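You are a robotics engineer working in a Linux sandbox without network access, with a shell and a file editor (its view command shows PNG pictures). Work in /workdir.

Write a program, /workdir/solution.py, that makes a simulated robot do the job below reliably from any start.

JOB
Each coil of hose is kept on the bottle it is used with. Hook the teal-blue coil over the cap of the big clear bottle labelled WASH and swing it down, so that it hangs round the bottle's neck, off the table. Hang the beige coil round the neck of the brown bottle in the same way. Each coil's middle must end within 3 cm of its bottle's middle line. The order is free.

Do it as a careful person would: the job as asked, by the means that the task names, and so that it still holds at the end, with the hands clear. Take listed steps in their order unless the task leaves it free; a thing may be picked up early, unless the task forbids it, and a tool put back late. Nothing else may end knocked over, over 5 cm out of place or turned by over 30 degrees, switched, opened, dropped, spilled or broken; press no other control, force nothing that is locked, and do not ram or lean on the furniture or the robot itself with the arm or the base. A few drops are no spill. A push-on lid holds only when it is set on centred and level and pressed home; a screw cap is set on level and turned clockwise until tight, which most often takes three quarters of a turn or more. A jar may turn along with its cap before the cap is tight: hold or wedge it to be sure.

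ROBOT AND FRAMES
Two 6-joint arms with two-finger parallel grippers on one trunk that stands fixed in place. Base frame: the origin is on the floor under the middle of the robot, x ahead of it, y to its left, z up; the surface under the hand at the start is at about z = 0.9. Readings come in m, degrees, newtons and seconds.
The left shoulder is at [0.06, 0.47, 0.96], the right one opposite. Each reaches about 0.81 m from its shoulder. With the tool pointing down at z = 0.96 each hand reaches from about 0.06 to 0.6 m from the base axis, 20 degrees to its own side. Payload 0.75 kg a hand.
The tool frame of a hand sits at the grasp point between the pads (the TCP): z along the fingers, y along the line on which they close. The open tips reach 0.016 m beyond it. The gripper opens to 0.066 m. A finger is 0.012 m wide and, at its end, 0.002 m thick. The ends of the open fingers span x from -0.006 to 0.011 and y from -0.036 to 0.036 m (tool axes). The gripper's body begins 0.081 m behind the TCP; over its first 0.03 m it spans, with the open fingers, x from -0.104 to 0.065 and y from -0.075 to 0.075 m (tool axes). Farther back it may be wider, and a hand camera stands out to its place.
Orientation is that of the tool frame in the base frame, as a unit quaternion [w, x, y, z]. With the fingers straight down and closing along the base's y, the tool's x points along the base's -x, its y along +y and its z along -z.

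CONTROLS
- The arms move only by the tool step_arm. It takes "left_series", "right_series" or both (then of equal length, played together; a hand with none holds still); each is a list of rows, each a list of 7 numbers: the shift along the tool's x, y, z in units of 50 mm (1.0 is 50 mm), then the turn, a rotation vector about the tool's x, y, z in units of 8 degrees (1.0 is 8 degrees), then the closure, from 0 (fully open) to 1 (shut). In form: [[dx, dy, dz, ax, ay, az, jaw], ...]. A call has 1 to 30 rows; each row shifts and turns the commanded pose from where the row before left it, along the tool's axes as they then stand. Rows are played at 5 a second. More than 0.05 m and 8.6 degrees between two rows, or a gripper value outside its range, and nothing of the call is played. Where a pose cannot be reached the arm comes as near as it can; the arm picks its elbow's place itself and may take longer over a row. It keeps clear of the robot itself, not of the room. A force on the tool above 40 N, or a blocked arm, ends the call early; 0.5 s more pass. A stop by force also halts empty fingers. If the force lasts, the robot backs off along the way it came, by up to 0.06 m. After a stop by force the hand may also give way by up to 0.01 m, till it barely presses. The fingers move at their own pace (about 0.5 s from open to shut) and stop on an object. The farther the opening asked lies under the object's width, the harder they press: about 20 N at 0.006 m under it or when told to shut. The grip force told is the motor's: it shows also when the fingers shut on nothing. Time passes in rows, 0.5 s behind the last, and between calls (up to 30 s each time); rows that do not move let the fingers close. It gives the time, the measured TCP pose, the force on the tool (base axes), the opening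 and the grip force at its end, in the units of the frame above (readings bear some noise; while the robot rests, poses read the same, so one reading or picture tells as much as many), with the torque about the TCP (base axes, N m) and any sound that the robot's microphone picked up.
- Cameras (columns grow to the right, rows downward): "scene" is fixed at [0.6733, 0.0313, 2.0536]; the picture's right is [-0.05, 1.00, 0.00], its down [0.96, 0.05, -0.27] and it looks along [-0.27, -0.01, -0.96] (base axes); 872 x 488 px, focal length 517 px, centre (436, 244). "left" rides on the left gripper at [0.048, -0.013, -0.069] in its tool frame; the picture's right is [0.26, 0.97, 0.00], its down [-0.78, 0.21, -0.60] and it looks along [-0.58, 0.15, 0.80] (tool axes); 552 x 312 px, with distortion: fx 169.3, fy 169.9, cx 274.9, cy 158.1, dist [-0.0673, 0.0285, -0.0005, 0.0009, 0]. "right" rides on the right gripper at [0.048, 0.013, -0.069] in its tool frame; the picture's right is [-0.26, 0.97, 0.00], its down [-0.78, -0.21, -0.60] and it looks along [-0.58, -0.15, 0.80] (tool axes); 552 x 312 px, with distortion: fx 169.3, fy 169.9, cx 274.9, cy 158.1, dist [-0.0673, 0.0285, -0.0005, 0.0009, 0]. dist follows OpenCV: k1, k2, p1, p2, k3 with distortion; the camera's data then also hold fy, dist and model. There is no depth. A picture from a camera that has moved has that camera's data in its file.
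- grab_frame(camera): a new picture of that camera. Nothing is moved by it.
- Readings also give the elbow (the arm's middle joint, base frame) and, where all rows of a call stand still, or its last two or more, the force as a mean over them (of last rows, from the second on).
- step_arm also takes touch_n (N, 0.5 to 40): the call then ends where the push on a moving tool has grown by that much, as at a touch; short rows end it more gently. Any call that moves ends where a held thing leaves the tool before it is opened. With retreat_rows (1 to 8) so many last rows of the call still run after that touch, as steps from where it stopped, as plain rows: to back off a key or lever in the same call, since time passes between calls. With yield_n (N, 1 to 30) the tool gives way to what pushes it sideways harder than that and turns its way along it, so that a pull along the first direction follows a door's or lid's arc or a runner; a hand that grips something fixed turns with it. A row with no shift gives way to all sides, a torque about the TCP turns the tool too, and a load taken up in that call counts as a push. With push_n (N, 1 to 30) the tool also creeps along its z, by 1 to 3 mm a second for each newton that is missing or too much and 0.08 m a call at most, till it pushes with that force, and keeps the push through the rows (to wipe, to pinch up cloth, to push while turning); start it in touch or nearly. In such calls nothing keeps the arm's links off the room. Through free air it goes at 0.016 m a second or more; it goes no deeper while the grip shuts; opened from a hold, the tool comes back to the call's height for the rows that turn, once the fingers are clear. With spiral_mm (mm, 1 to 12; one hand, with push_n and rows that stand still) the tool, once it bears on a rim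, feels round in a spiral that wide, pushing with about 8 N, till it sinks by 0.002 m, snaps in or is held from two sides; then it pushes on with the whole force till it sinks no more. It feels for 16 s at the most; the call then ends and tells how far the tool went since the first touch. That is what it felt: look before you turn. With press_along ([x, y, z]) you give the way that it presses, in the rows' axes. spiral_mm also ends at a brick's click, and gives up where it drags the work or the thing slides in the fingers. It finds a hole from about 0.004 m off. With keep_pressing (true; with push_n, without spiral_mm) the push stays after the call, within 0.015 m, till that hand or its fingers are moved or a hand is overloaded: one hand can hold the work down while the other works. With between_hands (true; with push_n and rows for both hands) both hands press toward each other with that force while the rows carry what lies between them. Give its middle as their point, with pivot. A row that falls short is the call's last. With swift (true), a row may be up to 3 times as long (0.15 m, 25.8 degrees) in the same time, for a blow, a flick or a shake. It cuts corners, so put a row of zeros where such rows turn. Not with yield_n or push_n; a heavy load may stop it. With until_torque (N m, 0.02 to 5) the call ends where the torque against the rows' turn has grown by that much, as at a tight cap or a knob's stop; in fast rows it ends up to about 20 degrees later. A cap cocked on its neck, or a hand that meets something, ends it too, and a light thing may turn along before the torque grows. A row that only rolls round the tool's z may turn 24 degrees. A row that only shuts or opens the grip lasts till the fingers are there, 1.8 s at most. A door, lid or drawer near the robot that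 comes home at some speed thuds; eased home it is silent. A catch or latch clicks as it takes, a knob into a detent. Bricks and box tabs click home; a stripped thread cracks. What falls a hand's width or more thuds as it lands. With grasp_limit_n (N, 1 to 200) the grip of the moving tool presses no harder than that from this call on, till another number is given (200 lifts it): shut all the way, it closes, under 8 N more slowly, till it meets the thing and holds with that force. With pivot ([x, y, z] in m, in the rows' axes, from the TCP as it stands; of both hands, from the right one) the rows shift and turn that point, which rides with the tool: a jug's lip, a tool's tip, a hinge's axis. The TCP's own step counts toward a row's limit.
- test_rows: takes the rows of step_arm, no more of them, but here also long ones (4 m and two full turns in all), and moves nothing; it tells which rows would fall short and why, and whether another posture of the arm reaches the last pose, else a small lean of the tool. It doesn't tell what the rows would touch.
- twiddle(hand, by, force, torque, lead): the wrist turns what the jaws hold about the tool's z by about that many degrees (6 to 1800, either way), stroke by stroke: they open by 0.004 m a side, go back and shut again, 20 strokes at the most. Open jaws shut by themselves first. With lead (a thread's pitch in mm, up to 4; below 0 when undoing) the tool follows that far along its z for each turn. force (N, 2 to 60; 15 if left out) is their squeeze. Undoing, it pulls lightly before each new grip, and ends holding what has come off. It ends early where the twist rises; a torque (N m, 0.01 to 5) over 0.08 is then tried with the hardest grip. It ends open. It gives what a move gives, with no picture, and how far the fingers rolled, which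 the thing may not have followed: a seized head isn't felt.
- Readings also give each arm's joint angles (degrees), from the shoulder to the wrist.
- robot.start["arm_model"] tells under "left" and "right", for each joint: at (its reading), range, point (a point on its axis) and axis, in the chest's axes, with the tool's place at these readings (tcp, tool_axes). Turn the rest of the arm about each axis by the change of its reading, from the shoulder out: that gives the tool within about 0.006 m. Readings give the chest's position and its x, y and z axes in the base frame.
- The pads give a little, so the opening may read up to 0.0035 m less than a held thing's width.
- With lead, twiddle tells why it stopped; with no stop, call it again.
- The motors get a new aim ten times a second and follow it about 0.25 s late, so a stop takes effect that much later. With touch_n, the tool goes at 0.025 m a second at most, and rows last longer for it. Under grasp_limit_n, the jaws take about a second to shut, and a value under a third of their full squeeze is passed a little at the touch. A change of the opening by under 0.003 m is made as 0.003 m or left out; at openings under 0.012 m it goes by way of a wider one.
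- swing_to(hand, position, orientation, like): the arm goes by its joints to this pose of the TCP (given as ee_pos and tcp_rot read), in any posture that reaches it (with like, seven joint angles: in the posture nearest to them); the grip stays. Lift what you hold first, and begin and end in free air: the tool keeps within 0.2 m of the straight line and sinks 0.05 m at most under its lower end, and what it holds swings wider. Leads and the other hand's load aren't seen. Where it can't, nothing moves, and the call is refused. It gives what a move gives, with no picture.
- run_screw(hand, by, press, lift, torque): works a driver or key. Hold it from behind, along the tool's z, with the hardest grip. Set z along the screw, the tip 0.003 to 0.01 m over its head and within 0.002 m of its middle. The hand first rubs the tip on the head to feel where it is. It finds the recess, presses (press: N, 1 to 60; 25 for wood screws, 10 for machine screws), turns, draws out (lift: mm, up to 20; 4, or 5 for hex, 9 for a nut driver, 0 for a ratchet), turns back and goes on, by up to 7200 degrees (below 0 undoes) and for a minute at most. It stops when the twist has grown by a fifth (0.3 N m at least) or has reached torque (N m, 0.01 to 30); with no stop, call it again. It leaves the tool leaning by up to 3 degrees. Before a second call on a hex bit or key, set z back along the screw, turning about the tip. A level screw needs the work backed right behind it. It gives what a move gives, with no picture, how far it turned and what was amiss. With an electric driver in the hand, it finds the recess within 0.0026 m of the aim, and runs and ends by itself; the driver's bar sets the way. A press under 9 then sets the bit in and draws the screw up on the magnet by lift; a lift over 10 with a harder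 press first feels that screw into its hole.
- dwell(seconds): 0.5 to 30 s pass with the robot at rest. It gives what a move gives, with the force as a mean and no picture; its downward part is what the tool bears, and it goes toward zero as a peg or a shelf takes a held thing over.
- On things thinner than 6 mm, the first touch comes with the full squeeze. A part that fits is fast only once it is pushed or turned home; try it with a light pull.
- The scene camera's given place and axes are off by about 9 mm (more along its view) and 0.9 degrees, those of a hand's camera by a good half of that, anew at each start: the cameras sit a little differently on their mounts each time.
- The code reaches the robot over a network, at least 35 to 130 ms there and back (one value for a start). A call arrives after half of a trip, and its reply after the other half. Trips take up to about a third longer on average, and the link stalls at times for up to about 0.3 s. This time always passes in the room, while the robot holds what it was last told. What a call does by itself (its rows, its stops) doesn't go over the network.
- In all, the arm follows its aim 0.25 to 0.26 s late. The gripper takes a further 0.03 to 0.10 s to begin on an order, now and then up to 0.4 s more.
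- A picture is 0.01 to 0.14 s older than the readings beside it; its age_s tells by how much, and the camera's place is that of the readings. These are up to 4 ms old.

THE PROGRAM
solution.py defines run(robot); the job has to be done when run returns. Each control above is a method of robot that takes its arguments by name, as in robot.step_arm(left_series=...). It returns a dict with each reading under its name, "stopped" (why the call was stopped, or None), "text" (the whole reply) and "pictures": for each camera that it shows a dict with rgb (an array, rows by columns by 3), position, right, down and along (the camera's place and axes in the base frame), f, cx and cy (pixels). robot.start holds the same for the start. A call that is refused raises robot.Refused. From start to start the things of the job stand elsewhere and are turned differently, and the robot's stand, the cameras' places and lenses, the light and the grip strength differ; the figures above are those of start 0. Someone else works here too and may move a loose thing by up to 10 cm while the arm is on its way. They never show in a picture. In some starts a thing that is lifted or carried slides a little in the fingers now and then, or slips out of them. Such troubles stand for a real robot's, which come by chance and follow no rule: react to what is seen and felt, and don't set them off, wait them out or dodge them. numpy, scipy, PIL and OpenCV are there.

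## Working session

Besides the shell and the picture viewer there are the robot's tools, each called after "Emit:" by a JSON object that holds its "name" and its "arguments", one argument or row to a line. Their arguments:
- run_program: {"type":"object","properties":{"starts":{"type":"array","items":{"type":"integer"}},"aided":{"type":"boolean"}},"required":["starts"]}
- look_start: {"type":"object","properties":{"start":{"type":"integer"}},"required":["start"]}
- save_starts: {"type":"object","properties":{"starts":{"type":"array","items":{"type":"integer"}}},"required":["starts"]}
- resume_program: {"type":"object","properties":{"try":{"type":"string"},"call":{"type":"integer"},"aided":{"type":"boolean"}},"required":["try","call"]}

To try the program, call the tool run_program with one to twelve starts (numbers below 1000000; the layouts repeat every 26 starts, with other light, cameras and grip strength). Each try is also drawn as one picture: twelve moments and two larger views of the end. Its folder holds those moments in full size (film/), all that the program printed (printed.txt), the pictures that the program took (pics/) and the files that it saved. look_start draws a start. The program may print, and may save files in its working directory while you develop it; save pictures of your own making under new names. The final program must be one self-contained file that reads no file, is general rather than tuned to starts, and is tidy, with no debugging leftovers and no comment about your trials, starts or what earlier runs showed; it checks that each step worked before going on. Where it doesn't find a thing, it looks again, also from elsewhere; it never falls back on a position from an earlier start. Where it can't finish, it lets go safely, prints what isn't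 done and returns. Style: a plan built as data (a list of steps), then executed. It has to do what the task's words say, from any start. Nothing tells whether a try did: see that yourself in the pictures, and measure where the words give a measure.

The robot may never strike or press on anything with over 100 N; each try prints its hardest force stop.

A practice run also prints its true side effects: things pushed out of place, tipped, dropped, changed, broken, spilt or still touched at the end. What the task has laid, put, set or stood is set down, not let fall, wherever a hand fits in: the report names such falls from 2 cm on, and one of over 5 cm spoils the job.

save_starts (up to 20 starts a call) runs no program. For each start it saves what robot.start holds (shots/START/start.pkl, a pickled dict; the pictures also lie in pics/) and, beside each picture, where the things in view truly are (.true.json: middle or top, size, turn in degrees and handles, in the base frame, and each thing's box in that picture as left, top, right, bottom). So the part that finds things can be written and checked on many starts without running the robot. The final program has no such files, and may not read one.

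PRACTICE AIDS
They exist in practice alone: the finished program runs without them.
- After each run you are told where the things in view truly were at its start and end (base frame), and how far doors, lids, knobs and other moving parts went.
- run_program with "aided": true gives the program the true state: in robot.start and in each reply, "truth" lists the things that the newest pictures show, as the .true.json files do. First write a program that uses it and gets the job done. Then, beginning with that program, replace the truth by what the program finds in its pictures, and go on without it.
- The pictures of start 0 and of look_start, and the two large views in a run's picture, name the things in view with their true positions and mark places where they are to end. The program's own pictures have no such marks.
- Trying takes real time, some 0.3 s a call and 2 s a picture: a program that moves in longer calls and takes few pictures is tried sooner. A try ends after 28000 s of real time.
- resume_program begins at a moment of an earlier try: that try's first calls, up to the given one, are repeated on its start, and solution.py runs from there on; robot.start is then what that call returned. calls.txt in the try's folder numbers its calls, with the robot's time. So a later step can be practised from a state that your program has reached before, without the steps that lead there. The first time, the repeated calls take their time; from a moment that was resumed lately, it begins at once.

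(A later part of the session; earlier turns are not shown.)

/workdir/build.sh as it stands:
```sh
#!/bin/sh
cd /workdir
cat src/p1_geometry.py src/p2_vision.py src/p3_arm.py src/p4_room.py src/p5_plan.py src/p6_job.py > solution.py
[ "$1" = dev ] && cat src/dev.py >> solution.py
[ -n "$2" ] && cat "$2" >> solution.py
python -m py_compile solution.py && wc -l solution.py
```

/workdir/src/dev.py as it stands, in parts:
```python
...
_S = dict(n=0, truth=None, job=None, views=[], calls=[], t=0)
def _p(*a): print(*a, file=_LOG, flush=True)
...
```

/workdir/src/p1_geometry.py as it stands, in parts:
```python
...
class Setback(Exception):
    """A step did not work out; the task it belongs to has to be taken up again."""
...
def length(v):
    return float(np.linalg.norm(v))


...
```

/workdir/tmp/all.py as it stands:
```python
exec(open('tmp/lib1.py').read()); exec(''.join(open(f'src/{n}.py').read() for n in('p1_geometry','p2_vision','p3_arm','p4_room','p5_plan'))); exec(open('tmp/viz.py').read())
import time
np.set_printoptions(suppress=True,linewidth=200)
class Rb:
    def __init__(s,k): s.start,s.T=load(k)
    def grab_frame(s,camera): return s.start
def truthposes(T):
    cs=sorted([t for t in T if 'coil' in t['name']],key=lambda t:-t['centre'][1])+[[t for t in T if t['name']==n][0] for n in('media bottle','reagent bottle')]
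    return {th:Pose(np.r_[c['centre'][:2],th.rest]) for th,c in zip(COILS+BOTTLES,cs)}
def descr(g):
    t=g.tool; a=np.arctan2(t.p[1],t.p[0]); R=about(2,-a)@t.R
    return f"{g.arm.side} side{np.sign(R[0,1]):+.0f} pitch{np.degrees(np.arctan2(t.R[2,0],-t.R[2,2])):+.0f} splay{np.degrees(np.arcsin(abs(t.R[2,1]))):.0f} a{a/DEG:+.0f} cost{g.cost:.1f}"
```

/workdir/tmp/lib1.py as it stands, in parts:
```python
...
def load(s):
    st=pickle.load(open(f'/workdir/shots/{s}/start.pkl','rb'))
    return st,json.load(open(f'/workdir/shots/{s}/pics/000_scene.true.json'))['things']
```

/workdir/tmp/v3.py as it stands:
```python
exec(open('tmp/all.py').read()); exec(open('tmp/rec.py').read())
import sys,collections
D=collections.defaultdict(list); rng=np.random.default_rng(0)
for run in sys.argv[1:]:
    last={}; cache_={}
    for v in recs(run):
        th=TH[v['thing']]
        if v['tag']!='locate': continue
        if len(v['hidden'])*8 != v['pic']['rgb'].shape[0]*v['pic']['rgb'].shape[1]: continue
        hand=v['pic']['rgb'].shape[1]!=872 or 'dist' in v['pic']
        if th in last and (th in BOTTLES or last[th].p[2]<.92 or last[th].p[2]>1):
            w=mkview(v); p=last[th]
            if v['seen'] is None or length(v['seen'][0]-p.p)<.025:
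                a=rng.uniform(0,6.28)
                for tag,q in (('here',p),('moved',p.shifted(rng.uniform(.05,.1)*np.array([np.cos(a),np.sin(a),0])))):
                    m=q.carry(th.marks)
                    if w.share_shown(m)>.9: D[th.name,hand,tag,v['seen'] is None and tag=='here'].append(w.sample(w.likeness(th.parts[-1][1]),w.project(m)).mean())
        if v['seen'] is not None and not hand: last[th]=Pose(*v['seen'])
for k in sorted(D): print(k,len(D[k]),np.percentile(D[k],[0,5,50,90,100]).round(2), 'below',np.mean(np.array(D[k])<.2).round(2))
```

```bash
cd /workdir && sed -n 1000,1469p solution.py
```

```text
    for first in range(0, len(order), chunk):
        batch = order[first:first + chunk]
        if quick_cost[batch[0]] >= min(least, 2 * TOO_COSTLY):
            break
        total = quick_cost[batch] + further_cost(batch)
        if total.min() < least:
            best, least = batch[np.argmin(total)], total.min()
    return best, least


def spins(step):
    angles = np.arange(0, 360, step) * DEG
    return Pose(np.zeros((len(angles), 3)), about(2, angles))


def wall_grip(side, pitch, splay):
    """The tool in a coil's frame, one finger inside the ring and one outside, on the x axis.
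    It is pitched along the wall, and splayed outward where the arm would not reach otherwise."""
    axes = about(1, splay) @ np.array([[0, side, 0], [side, 0, 0], [0, 0, -1]]) @ about(1, pitch)
    middle = PINCH * [1, 1, 0]
    tips = np.vstack([finger_points(GRASP_OPENING, s)[:5] for s in (-1, 1)]) - middle
    depth = ((tips @ axes[2]).min() + COIL_REST - TIP_GAP) / axes[2, 2]
    return Pose([COIL_RADIUS, 0, 0] - axes @ (middle + depth * UP), axes)


@cache
def swings(bottle):
    """Ways to hook a coil over the cap and swing it down: its four poses over the bottle's foot,
    with the fingers on the x axis, and their costs. It ends with its far side lodged by the neck and
    the fingers' side low: let go level and centred, a coil could slide down over the whole bottle."""
    tilt, raised, droop = (grid([12, 20, 28], [0, -60, 60, -120, 120], [6, 12, 18, 24]) * DEG).T
    hooked = tilt[:, None] * np.c_[np.sin(raised), -np.cos(raised), 0 * tilt]
    seated = np.outer(droop, [0, 1, 0])
    dip, ahead = COIL_RADIUS * np.sin(tilt), np.full(len(tilt), 0.009)
    offset, seat = COIL_RADIUS * np.cos(droop) - LEDGE_RADIUS, bottle.ledge + 0.001 - COIL_RADIUS * np.sin(droop)
    hook = bottle.ledge + dip + 0.003
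    keys = [(ahead, bottle.top + dip + 0.032, hooked), (ahead, hook, hooked),
            ((ahead + offset) / 2, (hook + seat) / 2, (hooked + seated) / 2), (offset, seat, seated)]
    poses = Pose(np.stack([np.c_[x, 0 * x, z] for x, z, _ in keys], 1), np.stack([turn(v) for *_, v in keys], 1))
    return poses, (tilt / DEG - 20) ** 2 / 40 + 0.6 * raised ** 2 + (droop / DEG - 18) ** 2 / 80


def choose_swing(room, arm, held, bottle, start, step=10):
    """The best way, in the bottle's frame, to hang a coil that sits so in the hand, and its cost."""
    poses, costs = swings(bottle)
    sight = arm.sight(GRIP_OPENING, held)
    costs = costs + 2 * (1 - sight.share_shown((held @ poses[:, OVER].inverse()).carry(bottle.marks)))
    poses = pairings(spins(step), poses)
    tools = room.poses[bottle] @ poses @ held.inverse()
    joints = arm.joints_for(tools)
    costs = (np.tile(costs, 360 // step) + strain(joints).max(1) + room.ill_luck(tools[:, HOOKED])
             + 0.4 * np.abs(joints[:, OVER] - start).max(1))
    best, cost = cheapest(costs, lambda batch: room.hazard(arm, joints[batch], GRIP_OPENING + RELEASE_GAIN,
                                                           near=[bottle]).max(1))
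    return poses[best], cost


@dataclass
class Grasp:
    arm: Arm
    tool: Pose      # in the coil's frame
    held: Pose      # how the coil will sit in the hand once the pads have squared it
    cost: float
    hangs: bool = False


def grasps(room, coil, grips):
    """For each arm and grip that can take the coil, the best place on its wall."""
    for arm in room.arms:
        sight = arm.sight(GRASP_OPENING)
        for side, pitch, splay in grips:
            tools = spins(10) @ wall_grip(side, pitch, splay)
            down = room.poses[coil] @ tools
            joints = np.stack([arm.joints_for(down.shifted(height * UP)) for height in (0, HOVER)], 1)
            shown = sight.share_shown(tools[0].shifted(LIFT * UP).inverse().carry(coil.marks))
            costs = (strain(joints).max(1) + room.ill_luck(down.shifted(LIFT * UP))
                     + 4 * (1 - shown) ** 2 + 4 * (pitch - 20 * DEG) ** 2 + (splay / (8 * DEG)) ** 2)
            best, cost = cheapest(costs, lambda batch: room.hazard(arm, joints[batch], GRASP_OPENING, near=[coil]).max(1), 12)
            if cost < TOO_COSTLY:
                squared = wall_grip(side, pitch, 0).shifted(GRASP_OPENING / 2 * np.sin(splay) * UP)
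                yield Grasp(arm, tools[best], squared.inverse(), cost)


def choose_grasp(room, coil, bottle):
    """The best grasp for taking the coil and hanging it; failing that, for fetching it to a better place."""
    def hanging_cost(batch):
        grasp = options[batch[0]]
        start = grasp.arm.joints_for(room.poses[coil] @ grasp.tool)
        return np.array([choose_swing(room.without(coil), grasp.arm, grasp.held, bottle, start, 15)[1]])

    if options := [grasp for grasp in grasps(room, coil, HANGING_GRIPS) if grasp.cost < TOO_COSTLY / 2]:
        best, cost = cheapest(np.array([grasp.cost for grasp in options]), hanging_cost, 1)
        if cost < TOO_COSTLY:
            return replace(options[best], hangs=True)
    if options := list(grasps(room, coil, FETCHING_GRIPS)):
        return min(options, key=lambda grasp: grasp.cost)
    raise Setback(f"no hand can get at the {coil.name}")


def lowest(arm, joints, opening, held):
    centres, radii = arm.balls(joints, opening, held)
    return (centres[..., 2] - radii)[..., :-len(ARM_BALLS)].min(-1)


def vantage(room, arm, bottle, around, doubt):
    """Joint angles, near the tool pose `around` and safely high, from which both the hand's camera
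    and the scene camera see the cap, even if it is `doubt` away from where it is thought to be."""
    span, tilts = np.linspace(-0.09, 0.09, 7), np.array([-30, -15, 0, 15, 30]) * DEG
    moves = grid(span, span, [0, 0.02, 0.045], tilts, tilts)
    tools = Pose(around.p + moves[:, :3], turn(np.c_[moves[:, 3:], 0 * moves[:, 0]]) @ around.R)
    joints = arm.joints_for(tools)
    marks = room.poses[bottle].carry(np.vstack([bottle.marks, ring_points(0.025 + doubt, 16, bottle.top)]))
    shown = arm.sight(arm.opening, arm.held).share_shown(tools.inverse().carry(marks))
    cap = marks.mean(0)
    skyward = unit(room.scene_eye - cap)

    def further(batch):
        centres, radii = arm.balls(joints[batch], arm.opening, arm.held)
        aside = (np.linalg.norm(np.cross(centres - cap, skyward), axis=-1) - radii).min(-1)
        return (room.hazard(arm, joints[batch], arm.opening, arm.held) + 400 * doubt * ramp(aside, 0.05, 0)
                + 100 * (lowest(arm, joints[batch], arm.opening, arm.held) < SAFE_Z))

    best, cost = cheapest(strain(joints) + room.ill_luck(tools) + 25 * (1 - shown)
                          + np.sum((moves / [0.07, 0.07, 0.05, 0.4, 0.4]) ** 2, 1), further)
    if cost > 2 * TOO_COSTLY:
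        raise Setback(f"the {arm.side} hand cannot get a look at the {bottle.name}")
    return joints[best]


def choose_berth(room, grasp, bottle):
    """A tool pose that lays the held coil on bare bench, well clear of everything, where an arm that
    reaches the bottle can take it anew."""
    def stretch(arm, places):
        return (np.maximum(np.linalg.norm((places - arm.shoulder)[..., :2], axis=-1) - 0.5, 0) / 0.07) ** 2

    arm = grasp.arm
    berths = shifts(np.arange(room.depths[0] + 0.05, max(room.depths[1], OPEN_DEPTH), 0.025),
                    np.arange(-0.45, 0.46, 0.025), [BENCH_Z + COIL_REST + 0.002])
    skirt = berths.carry(ring_points(0.075, 12))
    costs = (20 * room.clutter_at(skirt).max(1) + np.linalg.norm((berths.p - arm.tool.p)[:, :2], axis=1) / 0.1
             + np.min([stretch(other, berths.p) + stretch(other, room.poses[bottle].p) for other in room.arms], 0))
    for thing, pose in room.poses.items():
        costs += squeeze(thing.distance((skirt - pose.p) @ pose.R).min(1), 0.07)
    tools = pairings(berths, spins(15) @ grasp.tool)
    joints = np.stack([arm.joints_for(tools.shifted(height * UP)) for height in (0, HOVER)], 1)
    best, cost = cheapest(np.repeat(costs, 24) + strain(joints).max(1) + room.ill_luck(tools),
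                          lambda batch: room.hazard(arm, joints[batch], GRASP_OPENING).max(1))
    if cost > 2 * TOO_COSTLY:
        raise Setback("there is no free place to lay the coil down")
    return tools[best]


def route(room, arm, start, end, near=()):
    """A joint path in three legs: up till the hand is above the caps, across, and down.
    Up and down it keeps as straight as the arm's reach and the things about let it."""
    opening, held = arm.opening, arm.held
    ends = np.array([start, end])
    tools, bottoms = arm.tool_at(ends), lowest(arm, ends, opening, held)
    depths = np.maximum(SAFE_Z - bottoms, 0)
    tops = ends - np.outer(depths / np.linalg.norm(tools.p - arm.shoulder, axis=1), np.eye(6)[1])
    up, down = np.ceil(depths / 0.025).astype(int)
    across = 1 + int(np.abs(tops[1] - tops[0]).max() / (12 * DEG) + length(tools.p[1] - tools.p[0]) / 0.06)
    knots = np.cumsum([0, up + 1e-6, across, down + 1e-6])

    def along(*values):
        return make_interp_spline(knots, np.array(values), k=1)(np.arange(up + across + down + 1))

    path = along(start, *tops, end)
    floor, firm = along(min(bottoms[0], SAFE_Z), SAFE_Z, SAFE_Z, min(bottoms[1], SAFE_Z))[1:-1], along(1, 0, 0, 1)[1:-1] ** 2
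    line, axes = along(*tools.p[[0, 0, 1, 1]])[1:-1], along(*tools.R[[0, 0, 1, 1]])[1:-1]

    def cost(joints):
        tool = arm.tool_at(joints)
        tilt = 0 if held is None else np.maximum((tool @ held).lean - 25 * DEG, 0)
        return (room.hazard(arm, joints, opening, held, near) + 0.3 * strain(np.clip(joints, JOINT_LOW, JOINT_HIGH))
                + (np.maximum(floor - lowest(arm, joints, opening, held), 0) / 0.006) ** 2
                + (firm + 0.03) * np.sum((tool.p - line)[..., :2] ** 2, -1) / 0.015 ** 2
                + firm * np.sum((tool.R - axes) ** 2, (-1, -2)) / 0.2 ** 2 + (tilt / (10 * DEG)) ** 2)

    def objective(flat):
        path[1:-1] = flat.reshape(-1, 6)
        costs = cost(path[1:-1] + 1e-4 * np.eye(7, 6, -1)[:, None])
        steps = np.diff(path, axis=0) * stiffness
        slope = (costs[1:] - costs[0]).T / 1e-4 - 2 * stiffness * np.diff(steps, axis=0)
        return costs[0].sum() + np.sum(steps ** 2), slope.ravel()

    stiffness = np.array([14, 14, 10, 7, 7, 5])
    if len(path) > 2:
        bounds = list(zip(JOINT_LOW, JOINT_HIGH)) * (len(path) - 2)
        path[1:-1] = minimize(objective, path[1:-1].ravel(), jac=True, method="L-BFGS-B", bounds=bounds,
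                              options={"maxiter": 150, "maxfun": 250}).x.reshape(-1, 6)
    hazards = room.hazard(arm, np.linspace(path[:-1], path[1:], 3), opening, held, near)
    if hazards.max() > max(TOO_COSTLY, 1.2 * hazards[0, 0] + 5):
        room.mishaps.append(tools[1])
        raise Setback(f"the {arm.side} arm finds no clear way")
    return path[:up + 1], path[up + 1:up + across + 1], path[up + across + 1:]


# ---------------------------------------------------------------- the job

LOOKOUTS = np.array([(15, 0, 70, 0, 85, 0), (55, 0, 70, 0, 85, 0), (45, -8, 76, 0, 108, 0)]) * DEG  # of the right arm
TRIES_IN_A_GRIP, SETBACKS_FOR_A_COIL, TRIES_TO_WIND_UP = 4, 14, 4


class Job:
    """The steps. Each takes the coil and its bottle, and raises Setback if it has not worked."""

    def __init__(self, robot):
        self.arms = [Arm(robot, side) for side in ("left", "right")]
        self.room = Room(robot, self.arms)
        self.gauged = False
        self.grasp = self.swing = None
        self.way_in = []
        self.tries_left = 0     # at hanging the coil in its present grip

    def _travel(self, joints, near=(), stay_high=False):
        legs = route(self.room, self.arm, self.arm.joints, joints, near)
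        self.arm.move(np.vstack(legs[:2] if stay_high else legs))

    def _use(self, arm):
        if arm is not self.arm:
            self.park()
            self.arm = arm

    def _check_room(self, anchor=None):
        if changed := self.room.survey(anchor):
            raise Setback(f"the {changed[0].name} is no longer where it was")

    def _measure(self, thing):
        """Place the thing by the empty hand's camera, and bring the scene camera into line with that."""
        arm, room = self.arm, self.room
        before, seen = room.poses[thing], room.sight(thing, arm.view())
        pose = seen and standing(thing, seen, 0.025)
        if thing in COILS and seen:
            pose = arm.level(seen, thing.rest) if pose else aloft(seen)
        if pose is None:
            room.lose(thing)
            raise Setback(f"the {thing.name} does not show in the hand's camera")
        room.place(thing, pose)
        self._check_room(thing)
        if length(pose.p - before.p) > 0.05:
            raise Setback(f"the {thing.name} is no longer where it was")

    def _line_up(self, bottle, needed):
        """Measure the held coil, and the bottle against it: by the scene camera where that sees both,
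        else by the hand's. Gives the angle by which the coil has slipped."""
        room, view = self.room, self.arm.view()
        slip = measure_in_hand(self.arm, view)
        self._check_room()
        if room.aimed and bottle in room.in_view:
            return slip
        before, seen = room.poses[bottle], room.sight(bottle, view)
        pose = seen and standing(bottle, seen, 0.025)
        if pose is None:
            if bottle not in room.in_view and (needed or view.rules_out(bottle, before)):
                room.lose(bottle)
                raise Setback(f"the {bottle.name} does not show under the coil")
        elif not (room.aimed and bottle in room.overseen and length(pose.p - before.p) < 0.012):
            if room.correct(bottle, pose):
                raise Setback(f"the {bottle.name} is no longer where it was")
        return slip

    def _clear(self, tool, opening, near):
        """This tool pose, if the arm can take it without touching anything."""
        if self.room.hazard(self.arm, self.arm.joints_for(tool)[None], opening, near=[near])[0] > TOO_COSTLY:
            self.room.mishaps.append(tool)
            raise Setback(f"the {self.arm.side} hand has no room by the {near.name}")
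        return tool

    def _over_coil(self, coil, height):
        pose = self.room.poses[coil]
        return self._clear((pose @ self.grasp.tool).shifted(height * pose.axis), GRASP_OPENING, coil)

    def _hanging(self, bottle, key):
        return self._clear(self.room.poses[bottle] @ self.swing[key] @ self.arm.held.inverse(), self.arm.opening, bottle)

    def _plan_swing(self, coil, bottle):
        self.swing, cost = choose_swing(self.room, self.arm, self.arm.held, bottle, self.arm.joints)
        if cost > TOO_COSTLY:
            self.tries_left = 0
            raise Setback(f"the {coil.name} cannot be hung in this grip")

    def find(self, coil, bottle):
        """Look by the scene camera, and by the hands' cameras for what it does not show."""
        room = self.room
        lookouts = list(product([self.arm] if self.arm.load else self.arms, LOOKOUTS))
        room.survey()
        while missing := [thing for thing in (bottle, coil) if thing in room.lost and thing is not self.arm.load]:
            if not lookouts:
                raise Setback(f"the {missing[0].name} is not to be seen")
            arm, joints = lookouts.pop(0)
            self._use(arm)
            self._travel(joints * [-np.sign(arm.shoulder[1]), 1, 1, 1, 1, 1])
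            view = arm.view()
            for thing in missing:
                if seen := room.sight(thing, view):
                    if pose := standing(thing, seen, 0.04) or (thing in COILS and aloft(seen)):
                        room.place(thing, pose)
            room.survey()

    def gauge(self, coil, bottle):
        """Before a hand first goes down among the things, put the scene camera right from safe height."""
        if not self.gauged:
            cap = self.room.poses[bottle].p + bottle.top * UP
            self._use(min(self.arms, key=lambda arm: length(cap - arm.shoulder)))
            x, y, _ = outward = unit((cap - self.arm.shoulder) * [1, 1, 0])
            around = Pose(cap + 0.06 * (UP - outward), about(2, np.arctan2(y, x)) @ about(1, np.pi))
            self._travel(vantage(self.room, self.arm, bottle, around, 0.025))
            self._measure(bottle)
            self.gauged = True

    def approach(self, coil, bottle):
        self.grasp = choose_grasp(self.room, coil, bottle)
        self._use(self.grasp.arm)
        self.arm.set_opening(GRASP_OPENING)
        self._travel(self.arm.joints_for(self._over_coil(coil, HOVER)), [coil], stay_high=True)
        self._check_room()
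        self._travel(self.arm.joints_for(self._over_coil(coil, HOVER)), [coil])
        self._measure(coil)

    def take(self, coil, bottle):
        """Straddle the coil's wall and shut the fingers on it."""
        arm = self.arm
        if length(arm.tool.p - self._over_coil(coil, HOVER).p) > 0.012:
            arm.glide(self._over_coil(coil, HOVER))
        arm.glide(self._over_coil(coil, 0.03))
        self._measure(coil)
        arm.glide(self._over_coil(coil, 0.02), self._over_coil(coil, 0.01))
        arm.glide(self._over_coil(coil, 0))
        arm.set_opening(0)
        if not arm.grips_wall:
            raise Setback(f"the fingers have missed the {coil.name}")
        arm.hold(coil, self.grasp.held)
        self.room.lose(coil)
        del self.room.poses[coil]
        self.tries_left = TRIES_IN_A_GRIP * self.grasp.hangs

    def lift(self, coil, bottle):
        self.arm.glide(self.arm.tool.shifted(LIFT * UP), tolerance=0.008)
        if not self.grasp.hangs:
            raise Setback(f"the {coil.name} has to be laid in a better place and taken anew")
        measure_in_hand(self.arm, self.arm.view())
        self._check_room()

    def carry(self, coil, bottle):
        """Bring the coil high up beside its bottle's cap, where the cameras see both."""
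        self._plan_swing(coil, bottle)
        self._travel(vantage(self.room, self.arm, bottle, self._hanging(bottle, OVER), 0.01))
        self._line_up(bottle, needed=True)

    def poise(self, coil, bottle):
        """Hold the coil tilted over the cap; if it has slipped on the way, find a new way to hang it."""
        for _ in range(2):
            self._plan_swing(coil, bottle)
            self._travel(self.arm.joints_for(self._hanging(bottle, OVER)), [bottle])
            if self._line_up(bottle, needed=False) < 9 * DEG:
                break

    def hook(self, coil, bottle):
        """Lower the tilted coil till its low side is behind the cap."""
        for key in (OVER, HOOKED):
            self.arm.glide(self._hanging(bottle, key))
        if measure_in_hand(self.arm, self.arm.view()) > 20 * DEG:
            raise Setback(f"the {coil.name} has been turned aside on its way over the cap")
        self._check_room()

    def swing_down(self, coil, bottle):
        poses = [self._hanging(bottle, key) for key in (HOOKED, SWINGING, SEATED)]
        self.arm.glide(*poses[1:], tolerance=0.004)
        self.way_in = [self.arm.joints_for(pose) for pose in poses[:2]]

    def let_go(self, coil, bottle):
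        """Open just enough, and draw the fingers out the way they came."""
        arm = self.arm
        arm.hold(None, None)
        self.room.poses[coil] = self.room.seat(bottle)
        arm.set_opening(arm.opening + RELEASE_GAIN + 0.002)
        arm.move(np.array(self.way_in[::-1]), 0.3, 0.008)

    def park(self, coil=None, bottle=None):
        if np.abs(self.arm.joints - self.arm.home).max() > 5 * DEG:
            self._travel(self.arm.home, COILS + BOTTLES)

    def verify(self, coil, bottle):
        self.find(coil, bottle)
        if not self.room.hangs(coil, bottle):
            raise Setback(f"the {coil.name} does not hang on the {bottle.name}")

    def back_off(self, coil, bottle):
        """Undo a grasp that has gone amiss, and go straight up from wherever the hand is."""
        arm = self.arm
        if not arm.load and arm.asked_opening == 0 and arm.opening > WALL_WIDTHS[0]:
            arm.set_opening(GRASP_OPENING)
        rising = route(self.room, arm, arm.joints, arm.joints, COILS + BOTTLES)[0]
        if len(rising) > 1:
            arm.move(rising, 0.6, 0.01)

    def lay_down(self, coil, bottle):
        """Set the held coil on the bench, with the hand as it was when it took it."""
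        arm = self.arm
        berth = choose_berth(self.room, self.grasp, bottle)
        hover = arm.joints_for(berth.shifted(HOVER * UP))
        self._travel(hover, stay_high=True)
        self._check_room()
        self._travel(hover)
        arm.glide(berth.shifted(0.02 * UP), tolerance=0.006)
        with suppress(Setback):
            arm.glide(berth, tolerance=np.inf)
        arm.hold(None, None)
        self.room.poses[coil] = aloft(berth @ self.grasp.tool.inverse())
        arm.set_opening(GRASP_OPENING)
        arm.glide(berth.shifted(HOVER * UP), tolerance=0.008)

    def remedy(self, give_up):
        """The actions that take a coil's task up again after a setback, or wind it up safely."""
        self.room.mishaps.append(self.arm.tool)
        self.tries_left -= 1
        if not self.arm.grips_wall:
            self.arm.hold(None, None)
        if self.arm.load and self.tries_left > 0 and not give_up:
            return (Job.back_off, Job.find) + HANG + FINISH
        clear_away = (Job.back_off,) + (Job.lay_down,) * bool(self.arm.load) + (Job.park,)
        return clear_away if give_up else clear_away + TAKE + HANG + FINISH


TAKE = (Job.find, Job.gauge, Job.approach, Job.take, Job.lift)
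HANG = (Job.carry, Job.poise, Job.hook, Job.swing_down, Job.let_go)
FINISH = (Job.park, Job.verify)


@dataclass(frozen=True)
class Step:
    action: callable
    coil: Thing
    bottle: Thing


def make_plan():
    """Hang one coil after the other, then see that both still hang."""
    return ([Step(action, *pair) for pair in PAIRS for action in TAKE + HANG + FINISH]
            + [Step(Job.verify, *pair) for pair in PAIRS])


def execute(job, plan, refused):
    pending, setbacks = list(plan), Counter()
    while pending:
        step = pending.pop(0)
        if step.action in TAKE[1:] + HANG and job.room.hangs(step.coil, step.bottle):
            continue
        try:
            step.action(job, step.coil, step.bottle)
        except (Setback, refused) as setback:
            print(f"{step.action.__name__}: {setback}")
            setbacks[step.coil] += 1
            overdrawn = setbacks[step.coil] - SETBACKS_FOR_A_COIL
            remedy = job.remedy(give_up=overdrawn >= 0) if overdrawn < TRIES_TO_WIND_UP else ()
            pending = ([Step(action, step.coil, step.bottle) for action in remedy]
                       + list(dropwhile(lambda later: later.coil is step.coil, pending)))


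def run(robot):
    job = Job(robot)
    execute(job, make_plan(), robot.Refused)
    for coil, bottle in PAIRS:
        if job.room.hangs(coil, bottle):
            offset = length((job.room.poses[coil].p - job.room.poses[bottle].p)[:2])
            print(f"Done: the {coil.name} hangs on the {bottle.name}, {1000 * offset:.0f} mm from its middle line.")
        else:
            print(f"Not done: the {coil.name} does not hang on the {bottle.name}.")
```

```bash
cd /workdir && cat tmp/rec.py; sed -i "s/        hand=v\['pic'\]/        if len(v['hidden'])*8 != v['pic']['rgb'].shape[0]*v['pic']['rgb'].shape[1]: continue\n        hand=v['pic']/" tmp/v3.py && time python tmp/v3.py runs/018_start10*
```

```text
import pickle,glob
TH={t.name:t for t in COILS+BOTTLES}
def recs(run): return pickle.load(open(f'{run}/dev.pkl','rb'))['views']
def mkview(v):
    w=View(v['pic'],v['white']); w.pose=Pose(*v['pose']); w.hidden=np.unpackbits(v['hidden'])[:w.hidden.size].reshape(w.hidden.shape).copy(); return w
def truep(v,th,near):
    name='tied hose coil' if th in COILS else 'bottle cap'; h={WASH_BOTTLE:.199,BROWN_BOTTLE:.213}.get(th,0)
    c=[t for t in v['truth'] or [] if t['name']==name and (th in COILS or abs(t['centre'][2]-.9-h)<.004)]
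    t=min(c,key=lambda t:length(np.array(t['centre'])-near-h*UP),default=None)
    return None if t is None else (np.array(t['centre'])-h*UP,t['tilt'])
('WASH bottle', False, 'here', False) 283 [0.47 0.7  0.8  0.9  0.96] below 0.0
('WASH bottle', False, 'moved', False) 276 [0.   0.   0.   0.07 0.2 ] below 1.0
('WASH bottle', True, 'here', False) 11 [0.38 0.39 0.66 0.83 0.84] below 0.0
('WASH bottle', True, 'moved', False) 4 [0.   0.   0.05 0.21 0.26] below 0.75
('beige coil', False, 'here', False) 154 [0.25 0.43 0.96 1.   1.  ] below 0.0
('beige coil', False, 'moved', False) 153 [0.04 0.08 0.12 0.16 0.28] below 0.97
('brown bottle', False, 'here', False) 268 [0.43 0.44 0.62 0.76 0.84] below 0.0
('brown bottle', False, 'here', True) 17 [0.63 0.63 0.7  0.79 0.83] below 0.0
('brown bottle', False, 'moved', False) 255 [0.   0.   0.06 0.51 1.  ] below 0.75
('teal-blue coil', False, 'here', False) 231 [0.17 0.81 0.94 0.96 1.  ] below 0.0
('teal-blue coil', False, 'moved', False) 233 [0.04 0.08 0.15 0.22 0.32] below 0.81
real	0m23.201s
user	0m22.843s
sys	0m0.518s
```

```bash
cd /workdir && cat tmp/mkfault.py; cat tmp/f1.txt; ls runs | tail -20
```

```text
import sys,pickle
spec=eval(open(sys.argv[1]).read())
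F=[(list(map(float,pickle.load(open(f'shots/{k}/start.pkl','rb'))['pictures']['scene']['position'])),v) for k,v in spec.items()]
open('tmp/fault.py','w').write(f"\nFAULTS = {F!r}\n"+open('tmp/fault_tpl.py').read())
{1:[("drop","carry","teal",0,.45),("late_ghost","take","beig",0,[.03,.02,0],"beig")],
 4:[("drop","lift","teal",0,.9),("ghost_bottle","carry","beig",0,[-.02,.09,0])],
 7:[("loosen","carry","teal",0,.77,2),("loosen","poise","beig",0,.77,1)],
 9:[("drop","poise","teal",0,.1),("drop","hook","beig",0,.3)],
 12:[("ghost_bottle","gauge","teal",0,[.05,.08,0]),("late_ghost","approach","teal",0,[-.03,-.08,0],"teal"),("late_ghost","carry","beig",0,[.06,-.06,0],"brow")]}
016_start132
016_start135
016_start66
017_start1
017_start12
017_start4
017_start7
017_start9
018_start1000
018_start1001
018_start1002
018_start1003
018_start1004
018_start1005
018_start1006
018_start1007
018_start1008
018_start1009
018_start1010
018_start1011
```

```bash
cd /workdir && cat tmp/fault_tpl.py; ls shots | tr '\n' ' '
```

```text
_F = dict(todo=[])
def _take(kind):
    for f in _F["todo"]:
        if f[0] == kind and (f[1], f[2]) == _S.get("step"):
            f[3] -= 1
            if f[3] < 0:
                _F["todo"].remove(f); _p("FAULT", f); return f
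def _pre(job, coil, bottle):
    if coil and (f := _take("ghost_coil")): job.room.poses[coil] = job.room.poses[coil].shifted(np.array(f[4]))
    if coil and (f := _take("ghost_bottle")): job.room.poses[bottle] = job.room.poses[bottle].shifted(np.array(f[4]))
_S["pre"] = _pre
_sa = _Robot.step_arm
def _step(s, **k):
    key = list(k)[0]; rows = k[key]
    if f := _take("drop"):
        n = int(len(rows) * f[4])
        if n: _sa(s, **{key: rows[:n]})
        _sa(s, **{key: [[0] * 6 + [0.4]] * 3}); o = _sa(s, **{key: [[0] * 6 + [1]] * 3})
        return dict(o, stopped="the held thing has left the tool")
    if f := _take("loosen"):
        o = _sa(s, **{key: [r[:6] + [f[4] if 2 <= i < 2 + f[5] else 1] for i, r in enumerate(rows)]}); return o
    return _sa(s, **k)
_Robot.step_arm = _step
_cr, _ms = Job._check_room, Job._measure
def _check(s, anchor=None):
    _cr(s, anchor)
    if f := _take("late_ghost"):
        th = {t.name[:4]: t for t in COILS + BOTTLES}[f[5]]; s.room.poses[th] = s.room.poses[th].shifted(np.array(f[4]))
Job._check_room = _check
_run1 = run
def run(robot):
    x = robot.start["pictures"]["scene"]["position"]
    _F["todo"] = [list(f) for f in min(FAULTS, key=lambda e: length(np.subtract(e[0], x)))[1]]
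    _run1(robot)
0 1 10 100 101 102 103 104 105 106 107 108 109 11 110 111 112 113 114 115 116 117 118 12 13 14 15 16 17 18 19 2 20 21 22 23 24 25 26 27 28 29 3 30 31 32 33 34 35 36 37 38 39 4 5 58 59 6 66 67 7 75 76 8 9 
```

```bash
cd /workdir && python - <<'E'
import pickle
x=list(map(float,pickle.load(open('shots/3/start.pkl','rb'))['pictures']['scene']['position']))
open('tmp/giveup.py','w').write(f'''
_G = dict(on=False)
def _pre(job, coil, bottle):
    if _G["on"] and _S.get("step") == ("swing_down", "teal") and coil is not None:
        _p("FAULT swing_down"); raise Setback("injected failure")
_S["pre"] = _pre
_run1 = run
def run(robot):
    _G["on"] = length(np.subtract(robot.start["pictures"]["scene"]["position"], {x})) < 1e-4
    _run1(robot)
''')
E
./build.sh dev tmp/giveup.py
```

```text
1587 solution.py
```

Emit:
{"name": "run_program", "arguments": {
  "starts": [1000,1011,3],
  "aided": true
}}

```text
start 1000: the program ran to its end; ended at 127 s after 88 calls; force stops 0; side effects: none; picture: runs/019_start1000/film.png
truly, at the start (base frame, m): tied hose coil middle [0.522, 0.278, 0.913], turned -173.0 degrees; media bottle middle [0.407, 0.125, 1.004], turned -44.0 degrees; tied hose coil middle [0.524, -0.199, 0.913], turned -180.0 degrees; reagent bottle middle [0.441, -0.051, 1.01], turned 6.0 degrees; bottle cap middle [0.407, 0.125, 1.099], turned -44.0 degrees; record sheet middle [0.525, 0.725, 0.9], its own corners [[0.622, 0.879, 0.9], [0.412, 0.868, 0.9], [0.428, 0.571, 0.9], [0.638, 0.582, 0.9]], 100% lying open; beaker middle [0.664, 0.372, 0.94], turned -150.0 degrees; bottle cap middle [0.44, -0.051, 1.113], turned 6.0 degrees
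truly, at the end (base frame, m): tied hose coil middle [0.391, 0.125, 1.048], turned -126.0 degrees; media bottle middle [0.406, 0.126, 1.004], turned -43.0 degrees; tied hose coil middle [0.425, -0.051, 1.057], turned -156.0 degrees; reagent bottle middle [0.441, -0.051, 1.01], turned 6.0 degrees; bottle cap middle [0.406, 0.126, 1.099], turned -43.0 degrees; record sheet middle [0.525, 0.725, 0.9], its own corners [[0.622, 0.879, 0.9], [0.412, 0.868, 0.9], [0.428, 0.571, 0.9], [0.638, 0.582, 0.9]], 100% lying open; beaker middle [0.664, 0.372, 0.94], turned -150.0 degrees; bottle cap middle [0.44, -0.051, 1.113], turned 6.0 degrees
truly, parts that move: upper stand clamp slides from 0 (shut) to 60 (open) mm: -0 at the start, -0 to -0 on the way, -0 at the end; lower stand clamp slides from -70 (shut) to 10 (open) mm: -0 at the start, -0 to -0 on the way, -0 at the end; coater valve turns from 0 (shut) to 180 (open) degrees: 180 at the start, 180 to 180 on the way, 180 at the end
Done: the teal-blue coil hangs on the WASH bottle, 16 mm from its middle line.
Done: the beige coil hangs on the brown bottle, 16 mm from its middle line.

start 1011: the program ran to its end; ended at 128 s after 88 calls; force stops 0; side effects: none; picture: runs/019_start1011/film.png
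truly, at the start (base frame, m): tied hose coil middle [0.661, 0.157, 0.913], turned 3.0 degrees; media bottle middle [0.421, 0.105, 1.004], turned -178.0 degrees; tied hose coil middle [0.524, -0.298, 0.913], turned -44.0 degrees; reagent bottle middle [0.558, -0.131, 1.01], turned 62.0 degrees; bottle cap middle [0.421, 0.105, 1.099], turned -178.0 degrees; record sheet middle [0.525, 0.675, 0.9], its own corners [[0.622, 0.829, 0.9], [0.412, 0.818, 0.9], [0.428, 0.521, 0.9], [0.638, 0.532, 0.9]], 100% lying open; bottle cap middle [0.558, -0.132, 1.113], turned 62.0 degrees
truly, at the end (base frame, m): tied hose coil middle [0.404, 0.106, 1.048], turned -39.0 degrees; media bottle middle [0.417, 0.105, 1.004], turned -178.0 degrees; tied hose coil middle [0.545, -0.122, 1.058], turned -117.0 degrees; reagent bottle middle [0.558, -0.131, 1.01], turned 62.0 degrees; bottle cap middle [0.417, 0.105, 1.099], turned -178.0 degrees; record sheet middle [0.525, 0.675, 0.9], its own corners [[0.622, 0.829, 0.9], [0.412, 0.818, 0.9], [0.428, 0.521, 0.9], [0.638, 0.532, 0.9]], 100% lying open; bottle cap middle [0.558, -0.132, 1.113], turned 62.0 degrees
truly, parts that move: coater valve turns from 0 (shut) to 180 (open) degrees: 180 at the start, 180 to 180 on the way, 180 at the end; evaporator valve turns from 0 (shut) to 180 (open) degrees: 180 at the start, 180 to 180 on the way, 180 at the end; upper stand clamp slides from 0 (shut) to 60 (open) mm: -0 at the start, -0 to -0 on the way, -0 at the end; lower stand clamp slides from -70 (shut) to 10 (open) mm: -0 at the start, -0 to -0 on the way, -0 at the end
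Done: the teal-blue coil hangs on the WASH bottle, 15 mm from its middle line.
Done: the beige coil hangs on the brown bottle, 17 mm from its middle line.

start 3: the program ran to its end; ended at 579 s after 409 calls; force stops 0; side effects: none; picture: runs/019_start3/film.png
truly, at the start (base frame, m): tied hose coil middle [0.645, 0.189, 0.913], turned -101.0 degrees; media bottle middle [0.452, 0.184, 1.004], turned 150.0 degrees; tied hose coil middle [0.558, -0.239, 0.913], turned 140.0 degrees; reagent bottle middle [0.434, 0.004, 1.01], turned 22.0 degrees; bottle cap middle [0.452, 0.184, 1.099], turned 150.0 degrees; record sheet middle [0.525, 0.725, 0.9], its own corners [[0.622, 0.879, 0.9], [0.412, 0.868, 0.9], [0.428, 0.571, 0.9], [0.638, 0.582, 0.9]], 100% lying open; beaker middle [0.664, 0.372, 0.94], turned -150.0 degrees
truly, at the end (base frame, m): tied hose coil middle [0.483, 0.371, 0.913], turned -126.0 degrees; media bottle middle [0.45, 0.187, 1.004], turned 148.0 degrees; tied hose coil middle [0.421, 0.003, 1.058], turned -133.0 degrees; reagent bottle middle [0.434, 0.004, 1.01], turned 22.0 degrees; bottle cap middle [0.45, 0.187, 1.099], turned 148.0 degrees; record sheet middle [0.525, 0.725, 0.9], its own corners [[0.622, 0.879, 0.9], [0.412, 0.868, 0.9], [0.428, 0.571, 0.9], [0.638, 0.582, 0.9]], 100% lying open; beaker middle [0.664, 0.372, 0.94], turned -150.0 degrees
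truly, parts that move: evaporator valve turns from 0 (shut) to 180 (open) degrees: 180 at the start, 180 to 180 on the way, 180 at the end; purge valve turns from 0 (shut) to 180 (open) degrees: 180 at the start, 180 to 180 on the way, 180 at the end; coater valve turns from 0 (shut) to 180 (open) degrees: 180 at the start, 180 to 180 on the way, 180 at the end; upper stand clamp slides from 0 (shut) to 60 (open) mm: -0 at the start, -0 to -0 on the way, -0 at the end; lower stand clamp slides from -70 (shut) to 10 (open) mm: -0 at the start, -0 to -0 on the way, -0 at the end
swing_down: injected failure
swing_down: injected failure
swing_down: injected failure
swing_down: injected failure
swing_down: injected failure
swing_down: injected failure
swing_down: injected failure
swing_down: injected failure
lay_down: the left arm ended its move early: out of reach
swing_down: injected failure
swing_down: injected failure
swing_down: injected failure
swing_down: injected failure
swing_down: injected failure
verify: the teal-blue coil does not hang on the WASH bottle
Not done: the teal-blue coil does not hang on the WASH bottle.
Done: the beige coil hangs on the brown bottle, 12 mm from its middle line.
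```

```bash
cd /workdir && grep -n -B14 -A14 "ended its move early" runs/019_start3/dev.txt | cut -c1-420
```

```text
347-== lay_down teal-blue coil t=242.0 cpu=26
348-      call left t=249.9 rows=30 p=[0.4685, 0.362, 1.2222] F=23 gap=0.0139 
349-      call left t=253.2 rows=14 p=[0.4965, 0.4161, 1.219] F=20 gap=0.0139 
350-     move miss [-0.4, 2.6, 2.8] q [  -2.   10.   57.  -11.   79. -132.]
351-    pic74 scene aim by teal-blue coil: True score 0.78 (sup 0.97 shown 0.64 n 102) turn [ 0.04 -0.12 -0.07]
352-      call left t=257.5 rows=13 p=[0.5061, 0.4237, 0.9757] F=6 gap=0.0139 
353-      call left t=258.5 rows=2 p=[0.505, 0.4266, 0.9713] F=4 gap=0.0139 
354-     move miss [-0.6, 1.1, -0.7] q [  -1.   17.   92.  -15.   50. -143.]
355-      call left t=260.1 rows=5 p=[0.5081, 0.4262, 0.9484] F=10 gap=0.0143 
356-      call left t=261.0 rows=2 p=[0.5086, 0.4245, 0.9445] F=13 gap=0.0143 
357-     move miss [3.0, -1.0, 2.5] q [  -1.   19.   95.  -16.   45. -141.]
358-      call left t=262.4 rows=4 p=[0.5067, 0.423, 0.9323] F=24 gap=0.0139 
359-     move miss [1.1, -2.5, 10.3] q [  -1.   20.   97.  -18.   42. -139.]
360-      call left t=264.2 rows=3 p=[0.5065, 0.4228, 0.9328] F=2 gap=0.0401 ["left hand out of reach, approached as far as the arm can: row 1 (row 1: the arm can't take that pose from this posture; short by 0.0 m and 3.0 degrees)"]
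361:!! SETBACK the left arm ended its move early: out of reach
362-== back_off teal-blue coil t=264.2 cpu=28
363-      call left t=268.5 rows=15 p=[0.5065, 0.4263, 1.1374] F=8 gap=0.0401 
364-      call left t=269.9 rows=4 p=[0.5099, 0.4203, 1.1654] F=16 gap=0.0401 
365-     move miss [-3.6, 0.1, 1.1] q [   0.    5.   77.  -18.   58. -144.]
366-== park teal-blue coil t=269.9 cpu=29
367-      call left t=277.2 rows=30 p=[0.299, 0.4761, 1.1611] F=4 gap=0.0401 
368-      call left t=277.9 rows=1 p=[0.2985, 0.476, 1.1598] F=5 gap=0.0401 
369-      call left t=278.9 rows=2 p=[0.299, 0.4701, 1.1583] F=15 gap=0.0401 
370-     move miss [-1.6, 0.0, 0.1] q [ -0.  -8.  80.   0. 109.   0.]
371-== find teal-blue coil t=278.9 cpu=30
372-== gauge teal-blue coil t=278.9 cpu=30
373-== approach teal-blue coil t=278.9 cpu=30
374-    grasp left side-1 pitch+32 splay0 a+17 cost0.5 hangs True
375-      call left t=280.6 rows=3 p=[0.2991, 0.4701, 1.1586] F=12 gap=0.0401 
```

View /workdir/runs/019_start1011/film.png

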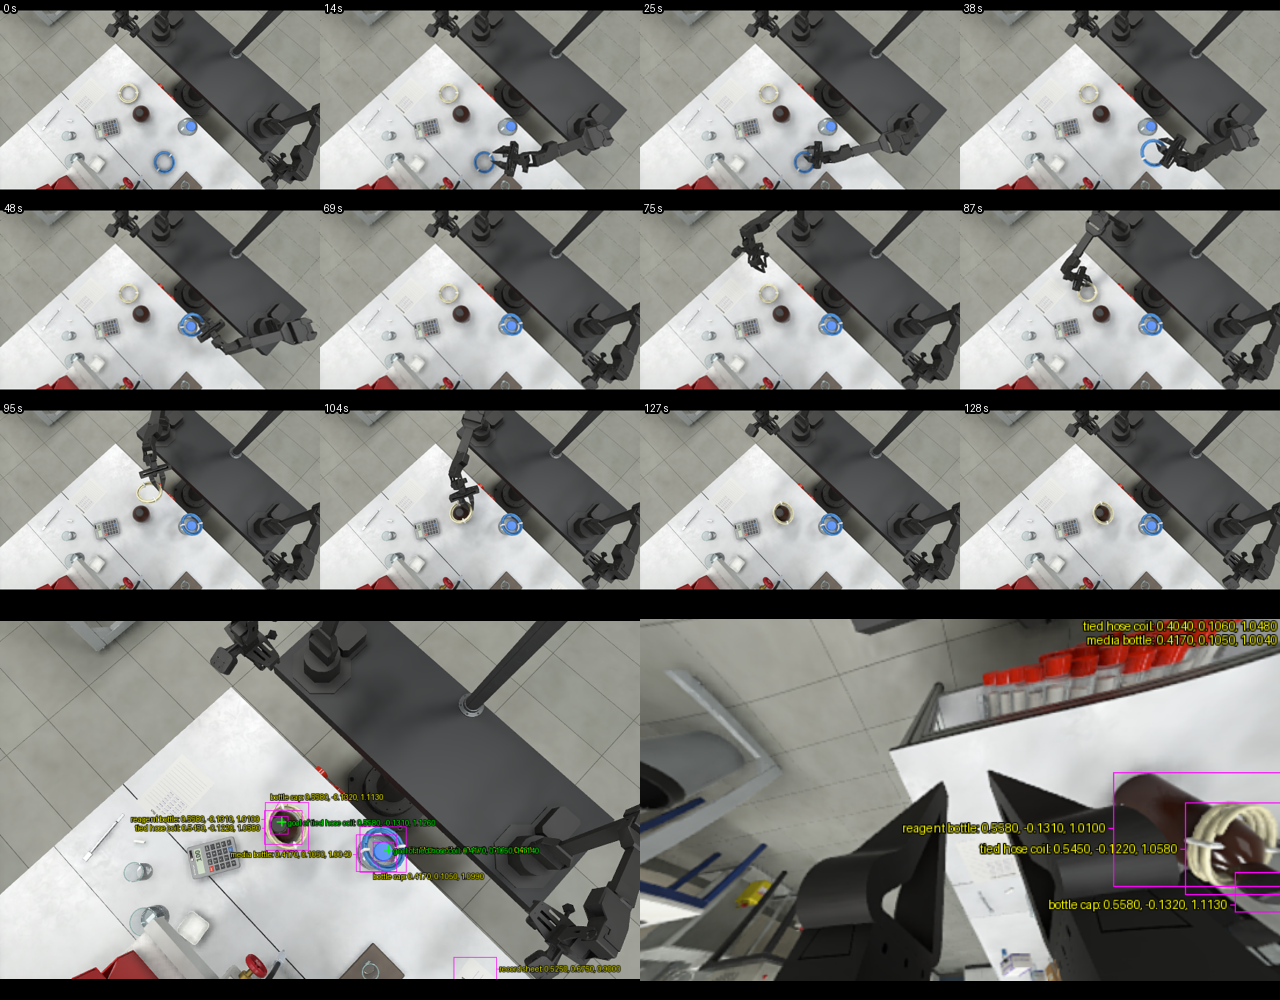

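```bash
cd /workdir && ./build.sh && (python -m pyflakes solution.py 2>/dev/null || true) && python - <<'E'
import ast,re,collections
s=open('solution.py').read(); t=ast.parse(s)
defs=set()
for n in ast.walk(t):
    if isinstance(n,(ast.FunctionDef,ast.ClassDef)): defs.add(n.name)
    if isinstance(n,ast.Name) and isinstance(n.ctx,ast.Store): defs.add(n.id)
    if isinstance(n,ast.Attribute) and isinstance(n.ctx,ast.Store): defs.add(n.attr)
    if isinstance(n,ast.alias): defs.add((n.asname or n.name).split('.')[-1])
c=collections.Counter(re.findall(r'\w+',s))
print('once only:',[d for d in defs if c[d]<2])
print('max line',max(map(len,s.split('\n'))))
print(re.findall(r'open\(|pickle|truth|\bprint\(',s))
E
md5sum solution.py; cp solution.py tmp/solution_clean_a.py
```

```text
1469 solution.py
once only: ['__getitem__', '__call__', '__matmul__', 'run']
max line 126
['truth', 'print(', 'print(', 'print(']
cb331f23672657bc1b4a8decdb97c664  solution.py
```

```bash
cd /workdir && md5sum solution.py && grep -n "truth" solution.py; ls runs | tail -4
```

```text
cb331f23672657bc1b4a8decdb97c664  solution.py
594:    """One arm with its gripper and camera. Tool poses are best guesses of the truth: the readings,
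018_start1011
019_start1000
019_start1011
019_start3
```

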